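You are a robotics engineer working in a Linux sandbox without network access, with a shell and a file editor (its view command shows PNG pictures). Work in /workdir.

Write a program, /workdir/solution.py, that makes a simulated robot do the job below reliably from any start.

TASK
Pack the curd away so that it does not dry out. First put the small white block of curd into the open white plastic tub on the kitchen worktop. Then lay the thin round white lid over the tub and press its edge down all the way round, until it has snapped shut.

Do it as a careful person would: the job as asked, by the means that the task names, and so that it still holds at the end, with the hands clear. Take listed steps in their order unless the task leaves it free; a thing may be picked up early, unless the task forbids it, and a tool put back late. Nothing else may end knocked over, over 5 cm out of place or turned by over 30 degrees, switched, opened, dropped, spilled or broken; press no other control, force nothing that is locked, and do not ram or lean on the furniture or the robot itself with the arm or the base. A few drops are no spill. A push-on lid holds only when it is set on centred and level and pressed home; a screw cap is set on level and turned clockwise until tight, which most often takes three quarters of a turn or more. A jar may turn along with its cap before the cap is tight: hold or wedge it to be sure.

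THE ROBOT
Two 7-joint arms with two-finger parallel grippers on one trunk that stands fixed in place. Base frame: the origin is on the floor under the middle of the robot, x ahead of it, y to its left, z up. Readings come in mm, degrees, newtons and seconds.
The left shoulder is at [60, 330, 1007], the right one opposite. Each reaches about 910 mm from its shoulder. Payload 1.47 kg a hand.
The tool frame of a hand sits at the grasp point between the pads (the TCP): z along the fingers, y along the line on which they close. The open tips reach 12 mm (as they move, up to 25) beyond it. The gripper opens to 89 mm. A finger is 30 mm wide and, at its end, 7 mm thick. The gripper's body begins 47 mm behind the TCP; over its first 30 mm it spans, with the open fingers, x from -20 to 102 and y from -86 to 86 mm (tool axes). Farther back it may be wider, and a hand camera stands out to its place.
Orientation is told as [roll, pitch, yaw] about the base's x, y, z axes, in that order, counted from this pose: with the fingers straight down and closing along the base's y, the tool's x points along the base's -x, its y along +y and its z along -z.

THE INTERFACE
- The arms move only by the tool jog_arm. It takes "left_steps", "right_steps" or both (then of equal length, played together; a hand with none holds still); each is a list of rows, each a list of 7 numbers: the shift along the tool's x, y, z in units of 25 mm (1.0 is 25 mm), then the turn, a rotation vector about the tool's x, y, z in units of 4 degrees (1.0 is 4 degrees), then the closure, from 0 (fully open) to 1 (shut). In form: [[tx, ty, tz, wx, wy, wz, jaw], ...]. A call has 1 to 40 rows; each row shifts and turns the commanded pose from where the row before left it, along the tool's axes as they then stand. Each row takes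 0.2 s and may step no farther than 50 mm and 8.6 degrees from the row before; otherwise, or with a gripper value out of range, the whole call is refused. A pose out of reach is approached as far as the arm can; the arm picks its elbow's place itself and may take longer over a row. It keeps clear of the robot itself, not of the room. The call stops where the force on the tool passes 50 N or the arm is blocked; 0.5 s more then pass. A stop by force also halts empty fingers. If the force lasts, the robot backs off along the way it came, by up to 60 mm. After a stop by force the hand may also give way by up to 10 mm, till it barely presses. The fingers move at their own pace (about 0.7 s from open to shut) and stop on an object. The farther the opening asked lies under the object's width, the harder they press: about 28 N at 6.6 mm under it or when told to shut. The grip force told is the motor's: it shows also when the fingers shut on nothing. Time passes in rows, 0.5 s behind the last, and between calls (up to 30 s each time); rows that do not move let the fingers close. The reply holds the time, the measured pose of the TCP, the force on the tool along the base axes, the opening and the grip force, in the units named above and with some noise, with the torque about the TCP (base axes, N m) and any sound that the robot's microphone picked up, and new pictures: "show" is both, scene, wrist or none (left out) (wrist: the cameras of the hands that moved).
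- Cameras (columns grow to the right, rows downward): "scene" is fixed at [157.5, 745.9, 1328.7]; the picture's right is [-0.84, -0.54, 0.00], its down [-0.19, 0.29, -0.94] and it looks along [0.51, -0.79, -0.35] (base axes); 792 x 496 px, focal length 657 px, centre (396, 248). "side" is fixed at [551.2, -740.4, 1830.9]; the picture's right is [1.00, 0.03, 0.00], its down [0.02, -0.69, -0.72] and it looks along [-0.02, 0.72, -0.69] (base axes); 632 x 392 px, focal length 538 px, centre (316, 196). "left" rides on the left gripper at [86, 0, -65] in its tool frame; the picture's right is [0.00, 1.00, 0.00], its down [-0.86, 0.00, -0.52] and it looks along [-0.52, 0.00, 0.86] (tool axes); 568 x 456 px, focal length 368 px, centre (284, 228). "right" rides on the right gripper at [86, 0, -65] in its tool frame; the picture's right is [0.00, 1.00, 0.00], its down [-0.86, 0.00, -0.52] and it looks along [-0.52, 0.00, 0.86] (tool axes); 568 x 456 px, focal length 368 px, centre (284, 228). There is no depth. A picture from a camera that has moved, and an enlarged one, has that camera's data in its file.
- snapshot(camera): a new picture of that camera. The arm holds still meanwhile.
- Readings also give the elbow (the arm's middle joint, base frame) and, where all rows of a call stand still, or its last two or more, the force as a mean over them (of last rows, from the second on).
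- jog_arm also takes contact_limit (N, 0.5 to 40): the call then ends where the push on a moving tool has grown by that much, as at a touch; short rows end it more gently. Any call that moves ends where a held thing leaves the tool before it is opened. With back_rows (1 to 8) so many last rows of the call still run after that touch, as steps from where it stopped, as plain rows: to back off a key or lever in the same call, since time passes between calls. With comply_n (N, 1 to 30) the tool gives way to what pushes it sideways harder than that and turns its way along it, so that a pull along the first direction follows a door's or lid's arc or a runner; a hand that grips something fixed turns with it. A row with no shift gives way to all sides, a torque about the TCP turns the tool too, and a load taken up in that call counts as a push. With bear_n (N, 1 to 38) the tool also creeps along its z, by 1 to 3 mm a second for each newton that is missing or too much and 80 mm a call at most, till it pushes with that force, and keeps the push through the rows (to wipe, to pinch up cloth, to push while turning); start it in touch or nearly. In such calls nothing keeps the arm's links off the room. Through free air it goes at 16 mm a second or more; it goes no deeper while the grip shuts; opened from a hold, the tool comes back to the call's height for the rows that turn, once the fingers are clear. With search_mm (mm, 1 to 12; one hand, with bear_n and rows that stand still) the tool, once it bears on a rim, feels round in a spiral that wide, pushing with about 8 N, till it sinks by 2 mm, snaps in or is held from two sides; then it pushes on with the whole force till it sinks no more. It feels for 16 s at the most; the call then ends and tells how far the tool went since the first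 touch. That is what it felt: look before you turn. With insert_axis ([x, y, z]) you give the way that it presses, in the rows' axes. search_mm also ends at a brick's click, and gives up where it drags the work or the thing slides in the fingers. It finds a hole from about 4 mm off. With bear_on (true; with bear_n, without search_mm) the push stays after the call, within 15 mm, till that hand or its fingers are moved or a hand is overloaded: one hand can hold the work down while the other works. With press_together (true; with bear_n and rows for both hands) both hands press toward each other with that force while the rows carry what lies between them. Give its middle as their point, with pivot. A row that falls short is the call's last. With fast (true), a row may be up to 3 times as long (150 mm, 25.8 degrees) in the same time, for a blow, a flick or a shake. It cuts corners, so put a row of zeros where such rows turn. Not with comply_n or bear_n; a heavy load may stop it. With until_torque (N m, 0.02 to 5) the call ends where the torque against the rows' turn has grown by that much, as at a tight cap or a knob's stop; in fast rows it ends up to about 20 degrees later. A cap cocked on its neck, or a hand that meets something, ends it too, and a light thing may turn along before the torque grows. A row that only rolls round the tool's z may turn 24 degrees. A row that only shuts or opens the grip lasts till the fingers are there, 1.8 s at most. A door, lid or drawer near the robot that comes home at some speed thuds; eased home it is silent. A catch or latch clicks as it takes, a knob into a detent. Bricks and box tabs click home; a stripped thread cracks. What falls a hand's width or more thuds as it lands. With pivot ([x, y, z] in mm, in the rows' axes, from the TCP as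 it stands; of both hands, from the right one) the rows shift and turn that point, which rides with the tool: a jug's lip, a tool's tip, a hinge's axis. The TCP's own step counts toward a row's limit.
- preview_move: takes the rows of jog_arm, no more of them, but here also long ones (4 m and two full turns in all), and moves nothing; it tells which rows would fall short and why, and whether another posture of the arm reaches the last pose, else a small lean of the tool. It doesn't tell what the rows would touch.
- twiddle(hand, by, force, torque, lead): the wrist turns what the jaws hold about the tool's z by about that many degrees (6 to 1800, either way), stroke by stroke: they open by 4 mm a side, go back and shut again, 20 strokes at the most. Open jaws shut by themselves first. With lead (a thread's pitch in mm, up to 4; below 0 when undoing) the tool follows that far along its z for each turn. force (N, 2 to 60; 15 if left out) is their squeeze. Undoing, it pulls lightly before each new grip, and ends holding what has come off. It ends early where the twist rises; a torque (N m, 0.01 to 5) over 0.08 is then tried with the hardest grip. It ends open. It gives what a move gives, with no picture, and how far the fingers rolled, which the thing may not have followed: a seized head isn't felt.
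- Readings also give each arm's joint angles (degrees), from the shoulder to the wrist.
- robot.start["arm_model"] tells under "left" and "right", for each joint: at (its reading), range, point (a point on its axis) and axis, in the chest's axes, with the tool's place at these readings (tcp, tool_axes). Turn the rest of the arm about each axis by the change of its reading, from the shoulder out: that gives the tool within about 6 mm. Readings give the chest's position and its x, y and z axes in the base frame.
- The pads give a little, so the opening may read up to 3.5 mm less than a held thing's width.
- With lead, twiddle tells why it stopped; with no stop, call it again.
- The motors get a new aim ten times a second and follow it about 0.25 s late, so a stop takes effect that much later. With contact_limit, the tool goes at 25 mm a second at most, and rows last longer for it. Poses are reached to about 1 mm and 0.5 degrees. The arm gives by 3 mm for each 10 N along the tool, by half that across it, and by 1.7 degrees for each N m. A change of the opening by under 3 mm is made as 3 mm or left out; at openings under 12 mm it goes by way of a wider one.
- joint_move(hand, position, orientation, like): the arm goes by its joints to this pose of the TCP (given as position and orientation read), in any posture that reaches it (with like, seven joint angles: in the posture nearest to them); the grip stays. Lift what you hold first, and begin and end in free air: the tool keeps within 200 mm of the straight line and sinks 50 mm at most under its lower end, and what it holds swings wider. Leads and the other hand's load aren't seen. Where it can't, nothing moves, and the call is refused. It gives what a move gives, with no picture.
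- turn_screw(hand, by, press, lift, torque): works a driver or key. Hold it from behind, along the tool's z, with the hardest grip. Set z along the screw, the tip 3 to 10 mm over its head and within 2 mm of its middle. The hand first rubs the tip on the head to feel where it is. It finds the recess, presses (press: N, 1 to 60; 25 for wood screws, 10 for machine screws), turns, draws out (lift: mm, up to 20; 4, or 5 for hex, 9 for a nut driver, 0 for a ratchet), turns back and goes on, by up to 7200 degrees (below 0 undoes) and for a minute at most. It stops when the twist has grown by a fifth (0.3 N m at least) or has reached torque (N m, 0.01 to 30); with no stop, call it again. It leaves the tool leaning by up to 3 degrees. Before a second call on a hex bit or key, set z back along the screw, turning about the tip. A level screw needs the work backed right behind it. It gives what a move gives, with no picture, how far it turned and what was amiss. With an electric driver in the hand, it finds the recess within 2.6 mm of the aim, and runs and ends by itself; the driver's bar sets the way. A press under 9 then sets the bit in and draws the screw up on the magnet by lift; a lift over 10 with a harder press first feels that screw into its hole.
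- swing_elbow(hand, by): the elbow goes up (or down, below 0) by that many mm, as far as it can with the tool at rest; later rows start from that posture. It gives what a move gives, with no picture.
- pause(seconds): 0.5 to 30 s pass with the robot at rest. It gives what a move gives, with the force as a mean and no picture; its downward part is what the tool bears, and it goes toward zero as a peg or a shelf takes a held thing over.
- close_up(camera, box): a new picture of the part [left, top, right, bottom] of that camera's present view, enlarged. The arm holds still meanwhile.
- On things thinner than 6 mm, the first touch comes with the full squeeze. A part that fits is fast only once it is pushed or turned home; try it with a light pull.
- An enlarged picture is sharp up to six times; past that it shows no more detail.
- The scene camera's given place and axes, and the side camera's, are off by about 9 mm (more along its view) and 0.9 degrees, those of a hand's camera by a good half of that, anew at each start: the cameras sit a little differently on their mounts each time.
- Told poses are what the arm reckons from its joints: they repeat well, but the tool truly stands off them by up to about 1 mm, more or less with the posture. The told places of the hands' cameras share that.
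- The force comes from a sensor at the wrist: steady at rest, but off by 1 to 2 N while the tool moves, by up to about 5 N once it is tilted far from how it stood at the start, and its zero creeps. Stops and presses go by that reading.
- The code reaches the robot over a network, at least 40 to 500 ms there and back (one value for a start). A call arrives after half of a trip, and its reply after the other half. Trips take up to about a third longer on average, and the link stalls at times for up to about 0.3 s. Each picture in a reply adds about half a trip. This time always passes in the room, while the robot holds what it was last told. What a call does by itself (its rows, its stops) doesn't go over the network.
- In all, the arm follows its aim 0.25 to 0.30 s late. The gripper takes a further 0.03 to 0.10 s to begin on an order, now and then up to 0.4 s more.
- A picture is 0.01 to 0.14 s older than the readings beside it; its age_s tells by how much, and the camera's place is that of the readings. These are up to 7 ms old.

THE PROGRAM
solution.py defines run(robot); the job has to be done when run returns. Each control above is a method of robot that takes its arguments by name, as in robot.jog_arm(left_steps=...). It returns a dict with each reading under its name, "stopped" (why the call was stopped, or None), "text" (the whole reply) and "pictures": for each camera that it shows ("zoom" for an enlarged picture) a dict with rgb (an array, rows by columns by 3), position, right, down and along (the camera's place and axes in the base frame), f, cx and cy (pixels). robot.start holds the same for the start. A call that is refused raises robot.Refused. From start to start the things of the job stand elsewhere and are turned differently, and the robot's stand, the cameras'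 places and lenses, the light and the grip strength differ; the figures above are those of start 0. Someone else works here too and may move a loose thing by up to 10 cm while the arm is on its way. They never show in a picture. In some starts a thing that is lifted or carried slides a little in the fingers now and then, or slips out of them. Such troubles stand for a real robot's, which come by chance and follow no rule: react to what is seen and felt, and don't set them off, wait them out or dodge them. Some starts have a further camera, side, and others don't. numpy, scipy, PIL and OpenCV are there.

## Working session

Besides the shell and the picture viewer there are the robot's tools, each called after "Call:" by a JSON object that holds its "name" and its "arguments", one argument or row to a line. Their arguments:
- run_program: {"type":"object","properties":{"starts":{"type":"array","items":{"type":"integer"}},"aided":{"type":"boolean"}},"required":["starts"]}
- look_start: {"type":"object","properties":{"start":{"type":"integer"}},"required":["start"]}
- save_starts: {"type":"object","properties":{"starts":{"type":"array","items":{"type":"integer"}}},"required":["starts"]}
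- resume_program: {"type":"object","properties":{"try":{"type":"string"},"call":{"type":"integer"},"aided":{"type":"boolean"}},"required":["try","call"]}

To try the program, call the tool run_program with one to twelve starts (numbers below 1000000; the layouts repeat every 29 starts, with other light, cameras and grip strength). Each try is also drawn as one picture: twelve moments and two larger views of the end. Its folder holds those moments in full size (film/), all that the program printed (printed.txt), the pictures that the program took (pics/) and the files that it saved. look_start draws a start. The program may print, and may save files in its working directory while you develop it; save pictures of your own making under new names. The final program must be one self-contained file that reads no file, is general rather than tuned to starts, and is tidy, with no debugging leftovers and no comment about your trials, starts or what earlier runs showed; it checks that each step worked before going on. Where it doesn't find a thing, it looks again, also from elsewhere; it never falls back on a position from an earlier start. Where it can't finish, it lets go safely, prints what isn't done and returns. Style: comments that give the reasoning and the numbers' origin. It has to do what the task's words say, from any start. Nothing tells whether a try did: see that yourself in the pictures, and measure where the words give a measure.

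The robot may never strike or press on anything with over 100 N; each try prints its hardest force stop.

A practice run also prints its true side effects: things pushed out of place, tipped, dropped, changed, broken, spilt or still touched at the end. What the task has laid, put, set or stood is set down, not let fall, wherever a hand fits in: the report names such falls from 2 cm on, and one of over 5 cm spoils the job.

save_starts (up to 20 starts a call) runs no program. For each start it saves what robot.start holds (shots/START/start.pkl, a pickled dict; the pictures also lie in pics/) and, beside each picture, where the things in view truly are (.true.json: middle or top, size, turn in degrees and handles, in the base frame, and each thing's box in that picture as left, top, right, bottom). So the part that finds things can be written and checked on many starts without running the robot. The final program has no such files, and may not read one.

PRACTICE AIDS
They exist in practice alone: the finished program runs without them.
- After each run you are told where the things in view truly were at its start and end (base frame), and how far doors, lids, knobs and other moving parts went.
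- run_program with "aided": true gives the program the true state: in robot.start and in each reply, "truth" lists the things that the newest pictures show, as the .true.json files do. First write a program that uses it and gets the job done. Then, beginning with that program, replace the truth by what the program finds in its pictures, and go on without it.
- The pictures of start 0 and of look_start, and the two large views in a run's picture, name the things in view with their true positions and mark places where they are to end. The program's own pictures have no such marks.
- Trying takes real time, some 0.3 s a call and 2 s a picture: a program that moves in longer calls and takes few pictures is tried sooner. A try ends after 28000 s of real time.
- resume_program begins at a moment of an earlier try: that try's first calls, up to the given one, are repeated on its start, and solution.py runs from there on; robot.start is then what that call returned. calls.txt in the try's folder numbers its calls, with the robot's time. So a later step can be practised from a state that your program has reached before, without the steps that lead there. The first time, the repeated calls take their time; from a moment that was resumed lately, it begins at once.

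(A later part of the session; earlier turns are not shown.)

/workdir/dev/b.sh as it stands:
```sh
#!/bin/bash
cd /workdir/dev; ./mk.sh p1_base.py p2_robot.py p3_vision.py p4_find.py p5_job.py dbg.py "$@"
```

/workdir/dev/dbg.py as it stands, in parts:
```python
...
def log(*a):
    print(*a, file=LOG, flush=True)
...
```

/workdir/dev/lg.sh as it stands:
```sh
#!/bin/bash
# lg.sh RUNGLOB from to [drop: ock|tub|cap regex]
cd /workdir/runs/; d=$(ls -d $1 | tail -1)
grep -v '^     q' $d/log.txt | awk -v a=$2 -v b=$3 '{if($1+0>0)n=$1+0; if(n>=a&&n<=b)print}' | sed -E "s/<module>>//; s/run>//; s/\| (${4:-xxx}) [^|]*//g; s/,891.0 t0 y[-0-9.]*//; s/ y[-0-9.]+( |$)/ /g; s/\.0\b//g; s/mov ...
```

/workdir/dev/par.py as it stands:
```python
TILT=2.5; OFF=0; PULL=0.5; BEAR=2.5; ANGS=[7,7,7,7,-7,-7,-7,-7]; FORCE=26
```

```bash
cd /workdir/dev && ./lg.sh 044_start1 27 80 'cap|tub' | grep -v -E "locate>look|relief" | cut -c1-165
```

```text
27 pack_curd>take_curd>grip l t52 p 706.5,198.3,1099.9 o 0.2,31.1,168.6 F -1.3,0.2,-0.9 w 82.1 ff 0  | ock 745,194,850 t0 
28 take_curd>transfer>follow l t54 p 464.3,199.3,1130.1 o 0.3,31.2,168.7 F -0.8,0.3,-0.8 w 82.1 ff 0  | ock 745,194,850 t0 
29 take_curd>transfer>follow l t58 p 712.8,189.1,926.4 o 0,-23.8,5.8 F -0.5,-0.1,-0.5 w 82.1 ff 0  | ock 745,194,850 t0 
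30 take_curd>mv l t60 p 720.5,190.8,905.7 o 0.1,-24.3,6.3 F -0.4,-0.1,-0.7 w 82.1 ff 0.1  | ock 745,194,850 t0 
31 pack_curd>take_curd>picture l t60 p 720.5,190.8,905.7 o 0.1,-24.3,6.3 F -0.4,-0.1,-0.7 w 82.1 ff 0.1  | ock 745,194,850 t0 
curd_is_at [-0.11  0.3   0.55] 36
32 pack_curd>take_curd>line l t65 p 740.4,191.3,862.3 o 0,-23.8,5.9 F -0.5,0.1,-0.7 w 82.1 ff 0  | ock 745,194,850 t0 
33 take_curd>squeeze_curd>grip l t67 p 740.3,191.3,862.1 o 0,-23.8,5.9 F -0.5,0.1,-0.7 w 60 ff 0.1  | ock 745,194,850 t0 
34 take_curd>squeeze_curd>grip l t69 p 740.1,191.4,860.8 o 0,-23.8,5.9 F -0.4,-0.1,-2 w 43.2 ff 1 STOP | ock 747,192,850 t1 
   >> ['stopped in row 3 (left hand): the held thing left the tool; the commanded pose is now the measured one']
squeeze 54.597879195816375 42.597879195816375 1.2333333333333334
38 take_curd>squeeze_curd>grip l t75 p 740.1,191.5,860.7 o -0.1,-23.9,5.9 F -0.5,0,-0.5 w 53.1 ff 0  | ock 747,192,850 t0 
39 take_curd>squeeze_curd>grip l t77 p 740.2,191.5,862.3 o -0.2,-24,6 F -0.6,0.4,1.8 w 38.9 ff 6.3  | ock 747,192,850 t0 
squeeze 54.597879195816375 36.597879195816375 6.166666666666667
43 take_curd>mv l t84 p 711.1,192,876 o 0,-23.8,5.9 F -0.4,0.4,-1.7 w 38.4 ff 5.6  | ock 718,192,864 t0 
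44 take_curd>mv l t86 p 710.8,192.4,956.6 o -0.1,-23.9,5.9 F -0.7,0.6,-0.9 w 36.1 ff 0 STOP | ock 713,191,850 t0 
   >> ['stopped in row 6 (left hand): the held thing left the tool; the commanded pose is now the measured one']
FAILED what the left hand held slipped out
46 back_off>shift>line l t90 p 682.3,189.4,1020.3 o 0,-23.8,5.9 F -0.4,0.5,-0.6 w 36.1 ff 0.1  | ock 713,191,850 t0 
47 look>transfer>follow l t94 p 608.6,15.5,1132.2 o -0.2,31.1,149.8 F -1.1,0.4,-0.3 w 36.1 ff 0  | ock 713,191,850 t0 
50 look>transfer>follow l t99 p 706.8,198.8,1100.3 o -0.2,31,168.6 F -0.9,0.4,-0.7 w 88.3 ff 0  | ock 713,191,850 t0 
52 look>transfer>follow l t102 p 675.2,198.7,1029.8 o -0.2,31,168.1 F -0.8,0.3,-0.9 w 88.3 ff 0.1  | ock 713,191,850 t0 
54 pack_curd>take_curd>grip l t104 p 675.2,198.6,1029.8 o -0.2,31,168.1 F -0.9,0.3,-0.9 w 81.7 ff 0  | ock 713,191,850 t0 
55 take_curd>transfer>follow l t108 p 691.3,187.9,930.4 o 0,-16,5.9 F 0,-0.2,-0.3 w 81.7 ff 0  | ock 713,191,850 t0 
56 take_curd>mv l t110 p 696.3,188.7,908 o 0,-16,6 F -0.4,-0.4,0.1 w 81.7 ff 0.1  | ock 713,191,850 t0 
57 pack_curd>take_curd>picture l t110 p 696.3,188.7,908 o 0,-16,6 F -0.4,-0.4,0.1 w 81.7 ff 0.1  | ock 713,191,850 t0 
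curd_is_at [0.2  0.36 0.52] 36
58 pack_curd>take_curd>line l t114 p 710,190.9,861.6 o 0,-16,6 F -0.6,-0.4,-0.6 w 81.7 ff 0.1  | ock 713,191,850 t0 
59 take_curd>squeeze_curd>grip l t116 p 709.9,190.7,861.7 o 0,-16,6 F -0.6,-0.4,-0.6 w 54.5 ff 0  | ock 713,191,850 t0 
60 take_curd>squeeze_curd>grip l t119 p 709.4,190.5,863 o 0,-16.2,6 F -0.1,-0.2,2.1 w 39.1 ff 5  | ock 713,191,850 t0 
squeeze 49.63972521896413 37.63972521896413 5.566666666666667
64 take_curd>mv l t125 p 710,190,876.5 o 0,-16.1,6 F -0.6,-0.3,-1.6 w 39.1 ff 4.6  | ock 714,190,864 t0 
65 take_curd>mv l t128 p 710.4,190.1,1020.2 o 0,-16.1,6 F -0.4,-0.2,-1.7 w 39.1 ff 4.8  | ock 714,190,1007 t0 
66 lower_curd>mv l t132 p 641.5,-4.7,1022 o 0.1,-7.9,6.2 F -0.1,-0.5,-1.4 w 39.1 ff 4.7  | ock 644,-5,1009 t8 
67 pack_curd>lower_curd>line l t134 p 640.5,-4.3,1000.1 o 0.1,-7.9,5.8 F -0.3,-0.5,-1.1 w 39.1 ff 4.4  | ock 643,-4,986 t8 
68 pack_curd>lower_curd>picture l t134 p 640.5,-4.3,1000.1 o 0.1,-7.9,5.8 F -0.3,-0.5,-1.1 w 39.1 ff 4.4  | ock 643,-4,986 t8 
rim [0.04433412 0.4807924 ] 0.675 0.9949593677210935
69 pack_curd>lower_curd>line l t138 p 641.2,-3.9,949.4 o -0.4,-7.9,5.9 F -0.5,-0.2,-1.2 w 39.1 ff 5  | ock 643,-4,936 t8 
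70 pack_curd>lower_curd>picture l t138 p 641.2,-3.9,949.4 o -0.4,-7.9,5.9 F -0.5,-0.2,-1.2 w 39.1 ff 5  | ock 643,-4,936 t8 
rim [-1.4559075   0.23969792] 0.625 0.9830455317933583
71 pack_curd>lower_curd>line l t141 p 640.5,-4.1,914.5 o 0.3,-8.3,6.2 F -0.3,-0.6,-1.3 w 39.1 ff 4.7  | ock 642,-4,901 t8 
72 pack_curd>lower_curd>grip l t143 p 640.7,-4.1,914.9 o 0.2,-8.3,6.2 F 0,-0.5,-0.2 w 41.6 ff 0  | ock 636,2,854 t0 
73 pack_curd>lower_curd>grip l t144 p 640.7,-4,914.8 o 0.3,-8.3,6.2 F -0.1,-0.3,-0.1 w 44.9 ff 0.1  | ock 636,2,854 t0 
74 pack_curd>lower_curd>grip l t146 p 640.7,-4,914.8 o 0.3,-8.3,6.2 F -0.2,-0.4,-0.2 w 47.6 ff 0.1  | ock 636,2,854 t0 
75 lower_curd>mv l t149 p 640.3,-3.5,1021.3 o 0.2,-8.3,6.2 F -0.3,-0.2,-0.2 w 47.6 ff 0.1  | ock 636,2,854 t0 
76 look>transfer>follow l t153 p 608.4,15.7,1132.1 o -0.2,31.2,150.3 F -1,0.1,-0.7 w 47.6 ff 0  | ock 636,2,854 t0 
79 look>transfer>follow l t156 p 608.4,15.6,1131.7 o -0.3,31.2,150.2 F -1.2,-0.1,-0.6 w 88.8 ff 0.1  | ock 636,2,854 t0 
80 lid_on_tub>look>picture l t156 p 608.4,15.6,1131.7 o -0.3,31.2,150.2 F -1.2,-0.1,-0.6 w 88.8 ff 0.1  | ock 636,2,854 t0 
on tub [-7.49294947 -0.66076245] 0.38333333333333336 1.018613900471148 False
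astray [-0.05358016 -0.26250218] [0. 0.]
```

```bash
cd /workdir/dev && cat > e25.py <<'E'
def run(robot):
    print(robot.pause(seconds=0.5)['left_finger_force'])
E
./b.sh e25.py; cd ../runs; for d in 02[0-9]* 03* 04*; do [ -f $d/log.txt ] && awk -v d=$d '/squeeze_curd>grip/{l=$0; stop=($0 ~ /STOP/)} /^squeeze/{match(l,/ w [0-9.]+ ff [0-9.]+/); match2=substr(l,RSTART,RLENGTH); match(l,/ F [-0-9.,]+/); printf "%s W %.1f ask %.1f %s mean %.1f %s %s\n", d,$2,$3,match2,$4,substr(l,RSTART,RLENGTH),stop?"STOP":""}' $d/log.txt; done
```

```text
027_start0 W 56.0 ask 47.0  w 48.1 ff 2.5 mean 3.1  F 0.9,-0.1,1.9 
027_start0 W 56.0 ask 47.0  w 48.1 ff 2.7 mean 2.9  F 0.3,-0.1,1.4 
027_start0 W 56.0 ask 44.3  w 46.0 ff 5.0 mean 4.6  F -0.4,0.1,2.3 
027_start12 W 56.2 ask 47.2  w 48.0 ff 2.2 mean 2.9  F 0.6,-0.4,2.0 
027_start12 W 56.2 ask 44.6  w 45.5 ff 2.5 mean 3.6  F 0.1,0.0,0.4 
027_start6 W 56.1 ask 47.1  w 48.1 ff 2.7 mean 2.5  F 0.2,-0.1,2.5 
027_start6 W 56.1 ask 43.7  w 45.1 ff 4.7 mean 5.0  F -0.2,-0.2,3.4 
030_start0 W 56.5 ask 47.5  w 47.7 ff 3.0 mean 3.5  F -0.5,-0.1,2.3 
031_start0 W 53.7 ask 44.7  w 45.6 ff 2.7 mean 3.2  F -0.7,-0.3,2.5 
031_start1 W 54.3 ask 45.3  w 46.0 ff 2.2 mean 2.6  F -0.4,-0.2,1.1 
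031_start1 W 54.3 ask 42.1  w 43.9 ff 4.5 mean 4.2  F 0.1,-0.3,2.0 
031_start5 W 61.6 ask 52.6  w 52.6 ff 3.1 mean 2.8  F -0.5,0.4,2.6 
031_start5 W 61.6 ask 49.9  w 51.1 ff 3.6 mean 3.7  F -0.5,-0.1,2.4 
031_start9 W 55.0 ask 46.0  w 47.2 ff 2.8 mean 3.2  F 0.4,-0.6,2.4 
033_start15 W 56.5 ask 44.5  w 46.9 ff 4.6 mean 5.0  F -0.9,0.1,2.3 
033_start18 W 53.6 ask 41.6  w 41.6 ff 20.5 mean 3.4  F -1.7,0.6,4.0 
033_start18 W 53.6 ask 39.2  w 41.3 ff 4.1 mean 5.0  F 1.0,0.4,2.4 
033_start28 W 56.1 ask 44.1  w 45.2 ff 3.3 mean 3.7  F -0.3,0.3,1.9 
043_start10 W 54.0 ask 42.0  w 43.9 ff 4.4 mean 4.1  F -0.2,-0.3,2.4 
043_start20 W 55.8 ask 43.8  w 46.4 ff 4.7 mean 4.5  F 0.7,-0.5,2.3 
043_start20 W 55.9 ask 43.9  w 46.4 ff 5.0 mean 4.8  F -0.4,-0.3,1.7 
043_start24 W 61.9 ask 49.9  w 51.5 ff 4.0 mean 4.5  F -0.3,-0.2,3.1 
044_start0 W 56.5 ask 44.5  w 45.6 ff 3.1 mean 2.2  F 0.2,-0.1,0.5 STOP
044_start0 W 56.5 ask 39.6  w 41.6 ff 6.4 mean 6.4  F 0.4,0.1,1.8 
044_start0 W 53.9 ask 41.9  w 43.5 ff 4.9 mean 4.5  F 0.6,-0.3,2.2 
044_start1 W 54.6 ask 42.6  w 43.2 ff 1.0 mean 1.2  F -0.4,-0.1,-2.0 STOP
044_start1 W 54.6 ask 36.6  w 38.9 ff 6.3 mean 6.2  F -0.6,0.4,1.8 
044_start1 W 49.6 ask 37.6  w 39.1 ff 5.0 mean 5.6  F -0.1,-0.2,2.1 
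044_start10 W 54.2 ask 42.2  w 43.9 ff 3.9 mean 4.4  F 0.2,-0.1,2.5 
044_start15 W 56.4 ask 44.4  w 46.4 ff 5.5 mean 5.4  F -1.3,0.2,2.5 
044_start2 W 55.3 ask 43.3  w 44.9 ff 3.5 mean 4.2  F 0.4,-0.2,2.2 
044_start2 W 53.5 ask 41.5  w 43.6 ff 4.2 mean 4.6  F -0.6,-0.2,2.5 
044_start20 W 56.6 ask 44.6  w 46.7 ff 3.6 mean 3.8  F 0.9,0.1,1.9 
```

Call:
{"name": "resume_program", "arguments": {
  "try": "044_start1",
  "call": 42
}}

```text
start 1: the program ran to its end; ended at 83 s after 1 calls; force stops 0; side effects: curd broken; curd is still touched; picture: runs/045_start1/film.png
truly, at the start (base frame, mm): curd block middle [745.0, 194.0, 850.0], turned 2.0 degrees; cream tub middle [642.0, -3.0, 891.0], turned -147.0 degrees; honey jar lid middle [610.0, 507.0, 936.0], turned -120.0 degrees; honey jar middle [610.0, 507.0, 883.0], turned -120.0 degrees; low crate middle [635.0, 597.0, 915.0], turned -90.0 degrees
truly, at the end (base frame, mm): curd block middle [747.0, 192.0, 850.0], turned 4.0 degrees; cream tub middle [642.0, -3.0, 891.0], turned -147.0 degrees; far cassette flap middle [781.0, 222.0, 911.0], turned to -0.0 degrees (shut 0.0, open 38.0); stereo tuning knob middle [777.0, 192.0, 1020.0], turned to 0.0 degrees (shut 0.0, open 270.0); middle kitchen drawer middle [708.0, 110.0, 725.0], slid to 0.0 (shut 0.0, open 343.0); near cassette flap middle [781.0, 352.0, 911.0], turned to -0.0 degrees (shut 0.0, open 38.0); stereo volume knob middle [778.0, 287.0, 1020.0], turned to 0.0 degrees (shut 0.0, open 240.0); stereo middle [919.0, 287.0, 998.0], turned -90.0 degrees; stereo power knob middle [777.0, 382.0, 1020.0], turned to 0.0 degrees (shut 0.0, open 70.0); honey jar middle [610.0, 507.0, 883.0], turned -120.0 degrees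; honey jar lid middle [610.0, 507.0, 936.0], turned -120.0 degrees; near kitchen drawer middle [708.0, 530.0, 725.0], slid to 0.0 (shut 0.0, open 343.0); glue bottle middle [880.0, 337.0, 1215.0], turned 180.0 degrees; cream tub cap middle [630.0, -200.0, 835.0], turned 180.0 degrees; low crate middle [635.0, 597.0, 915.0], turned -90.0 degrees
truly, parts that move: far kitchen drawer slides from 0 (shut) to 343 (open) mm: 0 at the start, 0 to 0 on the way, 0 at the end; stereo tuning knob turns from 0 (shut) to 270 (open) degrees: 0 at the start, 0 to 0 on the way, 0 at the end; stereo volume knob turns from 0 (shut) to 240 (open) degrees: 0 at the start, 0 to 0 on the way, 0 at the end; stereo power knob turns from 0 (shut) to 70 (open) degrees: 0 at the start, 0 to 0 on the way, 0 at the end; far cassette flap turns from 0 (shut) to 38 (open) degrees: -0 at the start, -0 to -0 on the way, -0 at the end; near cassette flap turns from 0 (shut) to 38 (open) degrees: -0 at the start, -0 to -0 on the way, -0 at the end; middle kitchen drawer slides from 0 (shut) to 343 (open) mm: 0 at the start, 0 to 0 on the way, 0 at the end; near kitchen drawer slides from 0 (shut) to 343 (open) mm: 0 at the start, 0 to 0 on the way, 0 at the end
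6.3
```

Call:
{"name": "resume_program", "arguments": {
  "try": "044_start1",
  "call": 37
}}

```text
start 1: the program ran to its end; ended at 75 s after 1 calls; force stops 0; side effects: curd broken; curd is still touched; picture: runs/046_start1/film.png
truly, at the start (base frame, mm): curd block middle [745.0, 194.0, 850.0], turned 2.0 degrees; cream tub middle [642.0, -3.0, 891.0], turned -147.0 degrees; honey jar lid middle [610.0, 507.0, 936.0], turned -120.0 degrees; honey jar middle [610.0, 507.0, 883.0], turned -120.0 degrees; low crate middle [635.0, 597.0, 915.0], turned -90.0 degrees
truly, at the end (base frame, mm): curd block middle [747.0, 192.0, 850.0], turned 4.0 degrees; cream tub middle [642.0, -3.0, 891.0], turned -147.0 degrees; far cassette flap middle [781.0, 222.0, 911.0], turned to -0.0 degrees (shut 0.0, open 38.0); middle kitchen drawer middle [708.0, 110.0, 725.0], slid to 0.0 (shut 0.0, open 343.0); stereo tuning knob middle [777.0, 192.0, 1020.0], turned to 0.0 degrees (shut 0.0, open 270.0); near cassette flap middle [781.0, 352.0, 911.0], turned to -0.0 degrees (shut 0.0, open 38.0); stereo volume knob middle [778.0, 287.0, 1020.0], turned to 0.0 degrees (shut 0.0, open 240.0); stereo middle [919.0, 287.0, 998.0], turned -90.0 degrees; stereo power knob middle [777.0, 382.0, 1020.0], turned to 0.0 degrees (shut 0.0, open 70.0); honey jar middle [610.0, 507.0, 883.0], turned -120.0 degrees; honey jar lid middle [610.0, 507.0, 936.0], turned -120.0 degrees; near kitchen drawer middle [708.0, 530.0, 725.0], slid to 0.0 (shut 0.0, open 343.0); glue bottle middle [880.0, 337.0, 1215.0], turned 180.0 degrees; cream tub cap middle [630.0, -200.0, 835.0], turned 180.0 degrees; low crate middle [635.0, 597.0, 915.0], turned -90.0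 degrees
truly, parts that move: far kitchen drawer slides from 0 (shut) to 343 (open) mm: 0 at the start, 0 to 0 on the way, 0 at the end; stereo tuning knob turns from 0 (shut) to 270 (open) degrees: 0 at the start, 0 to 0 on the way, 0 at the end; stereo volume knob turns from 0 (shut) to 240 (open) degrees: 0 at the start, 0 to 0 on the way, 0 at the end; stereo power knob turns from 0 (shut) to 70 (open) degrees: 0 at the start, 0 to 0 on the way, 0 at the end; far cassette flap turns from 0 (shut) to 38 (open) degrees: -0 at the start, -0 to -0 on the way, -0 at the end; near cassette flap turns from 0 (shut) to 38 (open) degrees: -0 at the start, -0 to -0 on the way, -0 at the end; middle kitchen drawer slides from 0 (shut) to 343 (open) mm: 0 at the start, 0 to 0 on the way, 0 at the end; near kitchen drawer slides from 0 (shut) to 343 (open) mm: 0 at the start, 0 to 0 on the way, 0 at the end
1.5
```

```bash
cd /workdir/dev && ./lg.sh 033_start18 28 48 'cap|tub' | grep -E "squeeze|>>" | cut -c1-165; grep -E "^3[3-8] " ../runs/044_start1/log.txt | cut -c1-150; sed -n 33,42p ../runs/044_start1/calls.txt
```

```text
44 take_curd>squeeze_curd>grip l t78 p 733.2,283.7,862.3 o 0,-23.9,3.2 F -0.1,0.2,0.1 w 58.8 ff 0  | ock 740,283,850 t0 
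45 take_curd>squeeze_curd>grip l t80 p 733,283.6,863.5 o -0.1,-24.2,3.2 F -1.7,0.6,4 w 41.6 ff 20.5  | ock 741,283,850 t0 
squeeze 53.61811617419045 41.61811617419045 3.4
33 take_curd>squeeze_curd>grip l t67 p 740.3,191.3,862.1 o 0.0,-23.8,5.9 F -0.5,0.1,-0.7 w 60.0 ff 0.1  | ock 745.0,194.0,850.0 t0 y2.0 | tub 642.0,-3
34 take_curd>squeeze_curd>grip l t69 p 740.1,191.4,860.8 o 0.0,-23.8,5.9 F -0.4,-0.1,-2.0 w 43.2 ff 1.0 STOP | ock 747.0,192.0,850.0 t1 y4.0 | tub 642
38 take_curd>squeeze_curd>grip l t75 p 740.1,191.5,860.7 o -0.1,-23.9,5.9 F -0.5,0.0,-0.5 w 53.1 ff 0.0  | ock 747.0,192.0,850.0 t0 y4.0 | tub 642.0,-
33 66.9 s jog_arm
34 69.2 s jog_arm
35 70.6 s pause
36 72.0 s pause
37 73.4 s pause
38 75.1 s jog_arm
39 77.4 s jog_arm
40 78.9 s pause
41 80.3 s pause
42 81.7 s pause
```

```bash
cd /workdir/runs; python3 - <<'E'
import glob,re
for d in sorted(glob.glob('0[234]*')):
    try: L=open(d+'/log.txt').read().split('\n'); C={int(l.split()[0]):float(l.split()[1]) for l in open(d+'/calls.txt') if l[0].isdigit()}
    except Exception as e: continue
    g=[]
    for l in L:
        if 'squeeze_curd>grip' in l: g.append(l)
        if l.startswith('squeeze') and len(g)>=2:
            n=int(g[-1].split()[0]); 
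            if n not in C or n-2 not in C: continue
            w=re.search(r' w (\S+) ff (\S+)',g[-1]); a=l.split(); w0=re.search(r' w (\S+)',g[-2])[1]
            p=re.search(r' p (\S+) o (\S+)',g[-1]); c=re.search(r'ock (\S+) t(\d+) y(\S+)',g[-2])
            import numpy as np
            yaw=float(p[2].split(',')[2]); off=(np.array(c[1].split(','),float)-np.array(p[1].split(','),float))[:2]@[-np.sin(np.radians(yaw)),np.cos(np.radians(yaw))] if c else 0
            sk=((float(c[3])-yaw+45)%90-45) if c else 0
            print(d,'pre %s %.1fs'%(w0,C[n-1]-C[n-2]),'ask %.1f w %s ff %s mean %.1f'%(float(a[2]),w[1],w[2],float(a[3])),'%.1fs'%(C[n]-C[n-1]),'pause %.1f'%(C[n+2]-C[n+1]),'off %.1f skew %.0f'%(off,sk),'STOP' if 'STOP' in g[-1] else '')
E
```

```text
027_start0 pre 64.0 1.6s ask 47.0 w 48.1 ff 2.5 mean 3.1 1.7s pause 1.3 off 1.8 skew 0 
027_start0 pre 64.0 1.6s ask 47.0 w 48.1 ff 2.7 mean 2.9 1.6s pause 1.3 off 0.2 skew -2 
027_start0 pre 60.8 1.6s ask 44.3 w 46.0 ff 5.0 mean 4.6 1.6s pause 1.3 off -0.8 skew -3 
027_start12 pre 64.0 1.7s ask 47.2 w 48.0 ff 2.2 mean 2.9 1.5s pause 1.1 off -1.6 skew -2 
027_start12 pre 62.0 1.4s ask 44.6 w 45.5 ff 2.5 mean 3.6 2.1s pause 1.1 off -0.3 skew -3 
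027_start6 pre 64.0 1.3s ask 47.1 w 48.1 ff 2.7 mean 2.5 1.4s pause 1.0 off 1.6 skew -2 
027_start6 pre 61.3 1.4s ask 43.7 w 45.1 ff 4.7 mean 5.0 1.9s pause 1.0 off 1.0 skew -3 
030_start0 pre 64.8 1.6s ask 47.5 w 47.7 ff 3.0 mean 3.5 1.8s pause 1.2 off 1.3 skew 0 
031_start0 pre 61.9 1.7s ask 44.7 w 45.6 ff 2.7 mean 3.2 1.7s pause 1.2 off 1.7 skew 1 
031_start1 pre 62.1 1.8s ask 45.3 w 46.0 ff 2.2 mean 2.6 1.8s pause 1.4 off 0.9 skew -2 
031_start1 pre 58.9 1.7s ask 42.1 w 43.9 ff 4.5 mean 4.2 1.8s pause 1.5 off 0.1 skew -2 
031_start5 pre 69.8 1.4s ask 52.6 w 52.6 ff 3.1 mean 2.8 1.4s pause 1.1 off -2.7 skew 17 
031_start5 pre 66.3 1.4s ask 49.9 w 51.1 ff 3.6 mean 3.7 1.6s pause 1.1 off -4.0 skew 16 
031_start9 pre 62.6 1.7s ask 46.0 w 47.2 ff 2.8 mean 3.2 1.5s pause 1.2 off 4.3 skew -5 
033_start15 pre 61.6 1.5s ask 44.5 w 46.9 ff 4.6 mean 5.0 1.5s pause 1.2 off -0.1 skew -1 
033_start18 pre 58.8 1.5s ask 41.6 w 41.6 ff 20.5 mean 3.4 2.1s pause 1.2 off -1.0 skew 1 
033_start18 pre 55.6 1.7s ask 39.2 w 41.3 ff 4.1 mean 5.0 1.5s pause 1.2 off -1.4 skew 1 
033_start28 pre 60.8 2.4s ask 44.1 w 45.2 ff 3.3 mean 3.7 1.8s pause 1.3 off 3.7 skew 12 
043_start10 pre 58.9 1.6s ask 42.0 w 43.9 ff 4.4 mean 4.1 1.5s pause 1.1 off -0.2 skew 0 
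043_start20 pre 60.8 1.5s ask 43.8 w 46.4 ff 4.7 mean 4.5 1.5s pause 1.1 off -0.5 skew -1 
043_start20 pre 60.8 1.6s ask 43.9 w 46.4 ff 5.0 mean 4.8 1.5s pause 1.2 off -1.3 skew -2 
043_start24 pre 66.9 1.6s ask 49.9 w 51.5 ff 4.0 mean 4.5 1.5s pause 1.2 off -0.3 skew -35 
044_start0 pre 61.9 1.7s ask 44.5 w 45.6 ff 3.1 mean 2.2 2.0s pause 1.3 off 1.3 skew 0 STOP
044_start0 pre 56.0 1.7s ask 39.6 w 41.6 ff 6.4 mean 6.4 1.6s pause 1.4 off -0.8 skew -3 
044_start0 pre 58.7 1.6s ask 41.9 w 43.5 ff 4.9 mean 4.5 1.6s pause 1.3 off 2.7 skew -1 
044_start1 pre 60.0 1.9s ask 42.6 w 43.2 ff 1.0 mean 1.2 2.3s pause 1.4 off 2.1 skew -4 STOP
044_start1 pre 53.1 1.7s ask 36.6 w 38.9 ff 6.3 mean 6.2 2.3s pause 1.4 off -0.2 skew -2 
044_start1 pre 54.5 2.0s ask 37.6 w 39.1 ff 5.0 mean 5.6 2.2s pause 1.3 off 0.1 skew -2 
044_start10 pre 58.9 1.5s ask 42.2 w 43.9 ff 3.9 mean 4.4 1.4s pause 1.1 off 0.4 skew -3 
044_start15 pre 60.7 1.5s ask 44.4 w 46.4 ff 5.5 mean 5.4 1.7s pause 1.2 off -0.1 skew 1 
044_start2 pre 60.1 1.6s ask 43.3 w 44.9 ff 3.5 mean 4.2 1.5s pause 1.2 off 0.9 skew 9 
044_start2 pre 58.8 1.4s ask 41.5 w 43.6 ff 4.2 mean 4.6 2.0s pause 1.2 off -0.6 skew -2 
044_start20 pre 62.1 1.5s ask 44.6 w 46.7 ff 3.6 mean 3.8 1.7s pause 1.2 off -1.3 skew -1 
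```

```bash
cd /workdir/dev; ls; wc -l p*.py dbg.py; cat b.sh x.sh lg.sh sm.sh
```

```text
L.pkl
b.sh
dbg.py
e1.py
e10.py
e11.py
e12.py
e13.py
e14.py
e15.py
e16.py
e17.py
e18.py
e19.py
e2.py
e20.py
e21.py
e22.py
e23.py
e24.py
e25.py
e3.py
e4.py
e5.py
e6.py
e7.py
e8.py
e9.py
ed.py
last.sh
lg.sh
lib.py
mk.sh
mont.py
p1_base.py
p2_robot.py
p3_vision.py
p4_find.py
p5_job.py
par.py
sm.sh
t1.py
t10.py
t11.py
t12.py
t13.py
t14.py
t15.py
t16.py
t17.py
t18.py
t19.py
t2.py
t20.py
t21.py
t22.py
t23.py
t24.py
t25.py
t26.py
t27.py
t28.py
t3.py
t4.py
t5.py
t6.py
t7.py
t8.py
t9.py
tl.py
x.sh
  281 p1_base.py
  224 p2_robot.py
  123 p3_vision.py
  172 p4_find.py
  716 p5_job.py
    1 par.py
   31 dbg.py
 1548 total
#!/bin/bash
cd /workdir/dev; ./mk.sh p1_base.py p2_robot.py p3_vision.py p4_find.py p5_job.py dbg.py "$@"
#!/bin/bash
# x.sh exp.py 'PARAMS'
cd /workdir/dev; echo "$2" > par.py; ./b.sh par.py $1
#!/bin/bash
# lg.sh RUNGLOB from to [drop: ock|tub|cap regex]
cd /workdir/runs/; d=$(ls -d $1 | tail -1)
grep -v '^     q' $d/log.txt | awk -v a=$2 -v b=$3 '{if($1+0>0)n=$1+0; if(n>=a&&n<=b)print}' | sed -E "s/<module>>//; s/run>//; s/\| (${4:-xxx}) [^|]*//g; s/,891.0 t0 y[-0-9.]*//; s/ y[-0-9.]+( |$)/ /g; s/\.0\b//g; s/move>line/mv/" | cut -c1-200
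#!/bin/bash
# sm.sh RUNGLOB : short summary of logs
cd /workdir/runs
for d in $1; do echo "== $d"; grep -E "${2:-^(on tub|touch|FAILED|squeeze|hover|relief)|heard|lay_lid>shift|wiggle}" $d/log.txt | sed -E 's/([0-9]\.[0-9]{1})[0-9]+/\1/g; s/\| ock[^|]*//; s/ o [-0-9.,]+//; s/ w [0-9.]+ ff [0-9.]+//; s/,891.0 t0//; s/ F [-0-9.,]+//; s/\.0\b//g; s/ +/ /g' | cut -c1-130 | awk '/^touch|^hover|^squeeze|^relief/{printf "%s; ",$0; next}{print}'; echo; done
```

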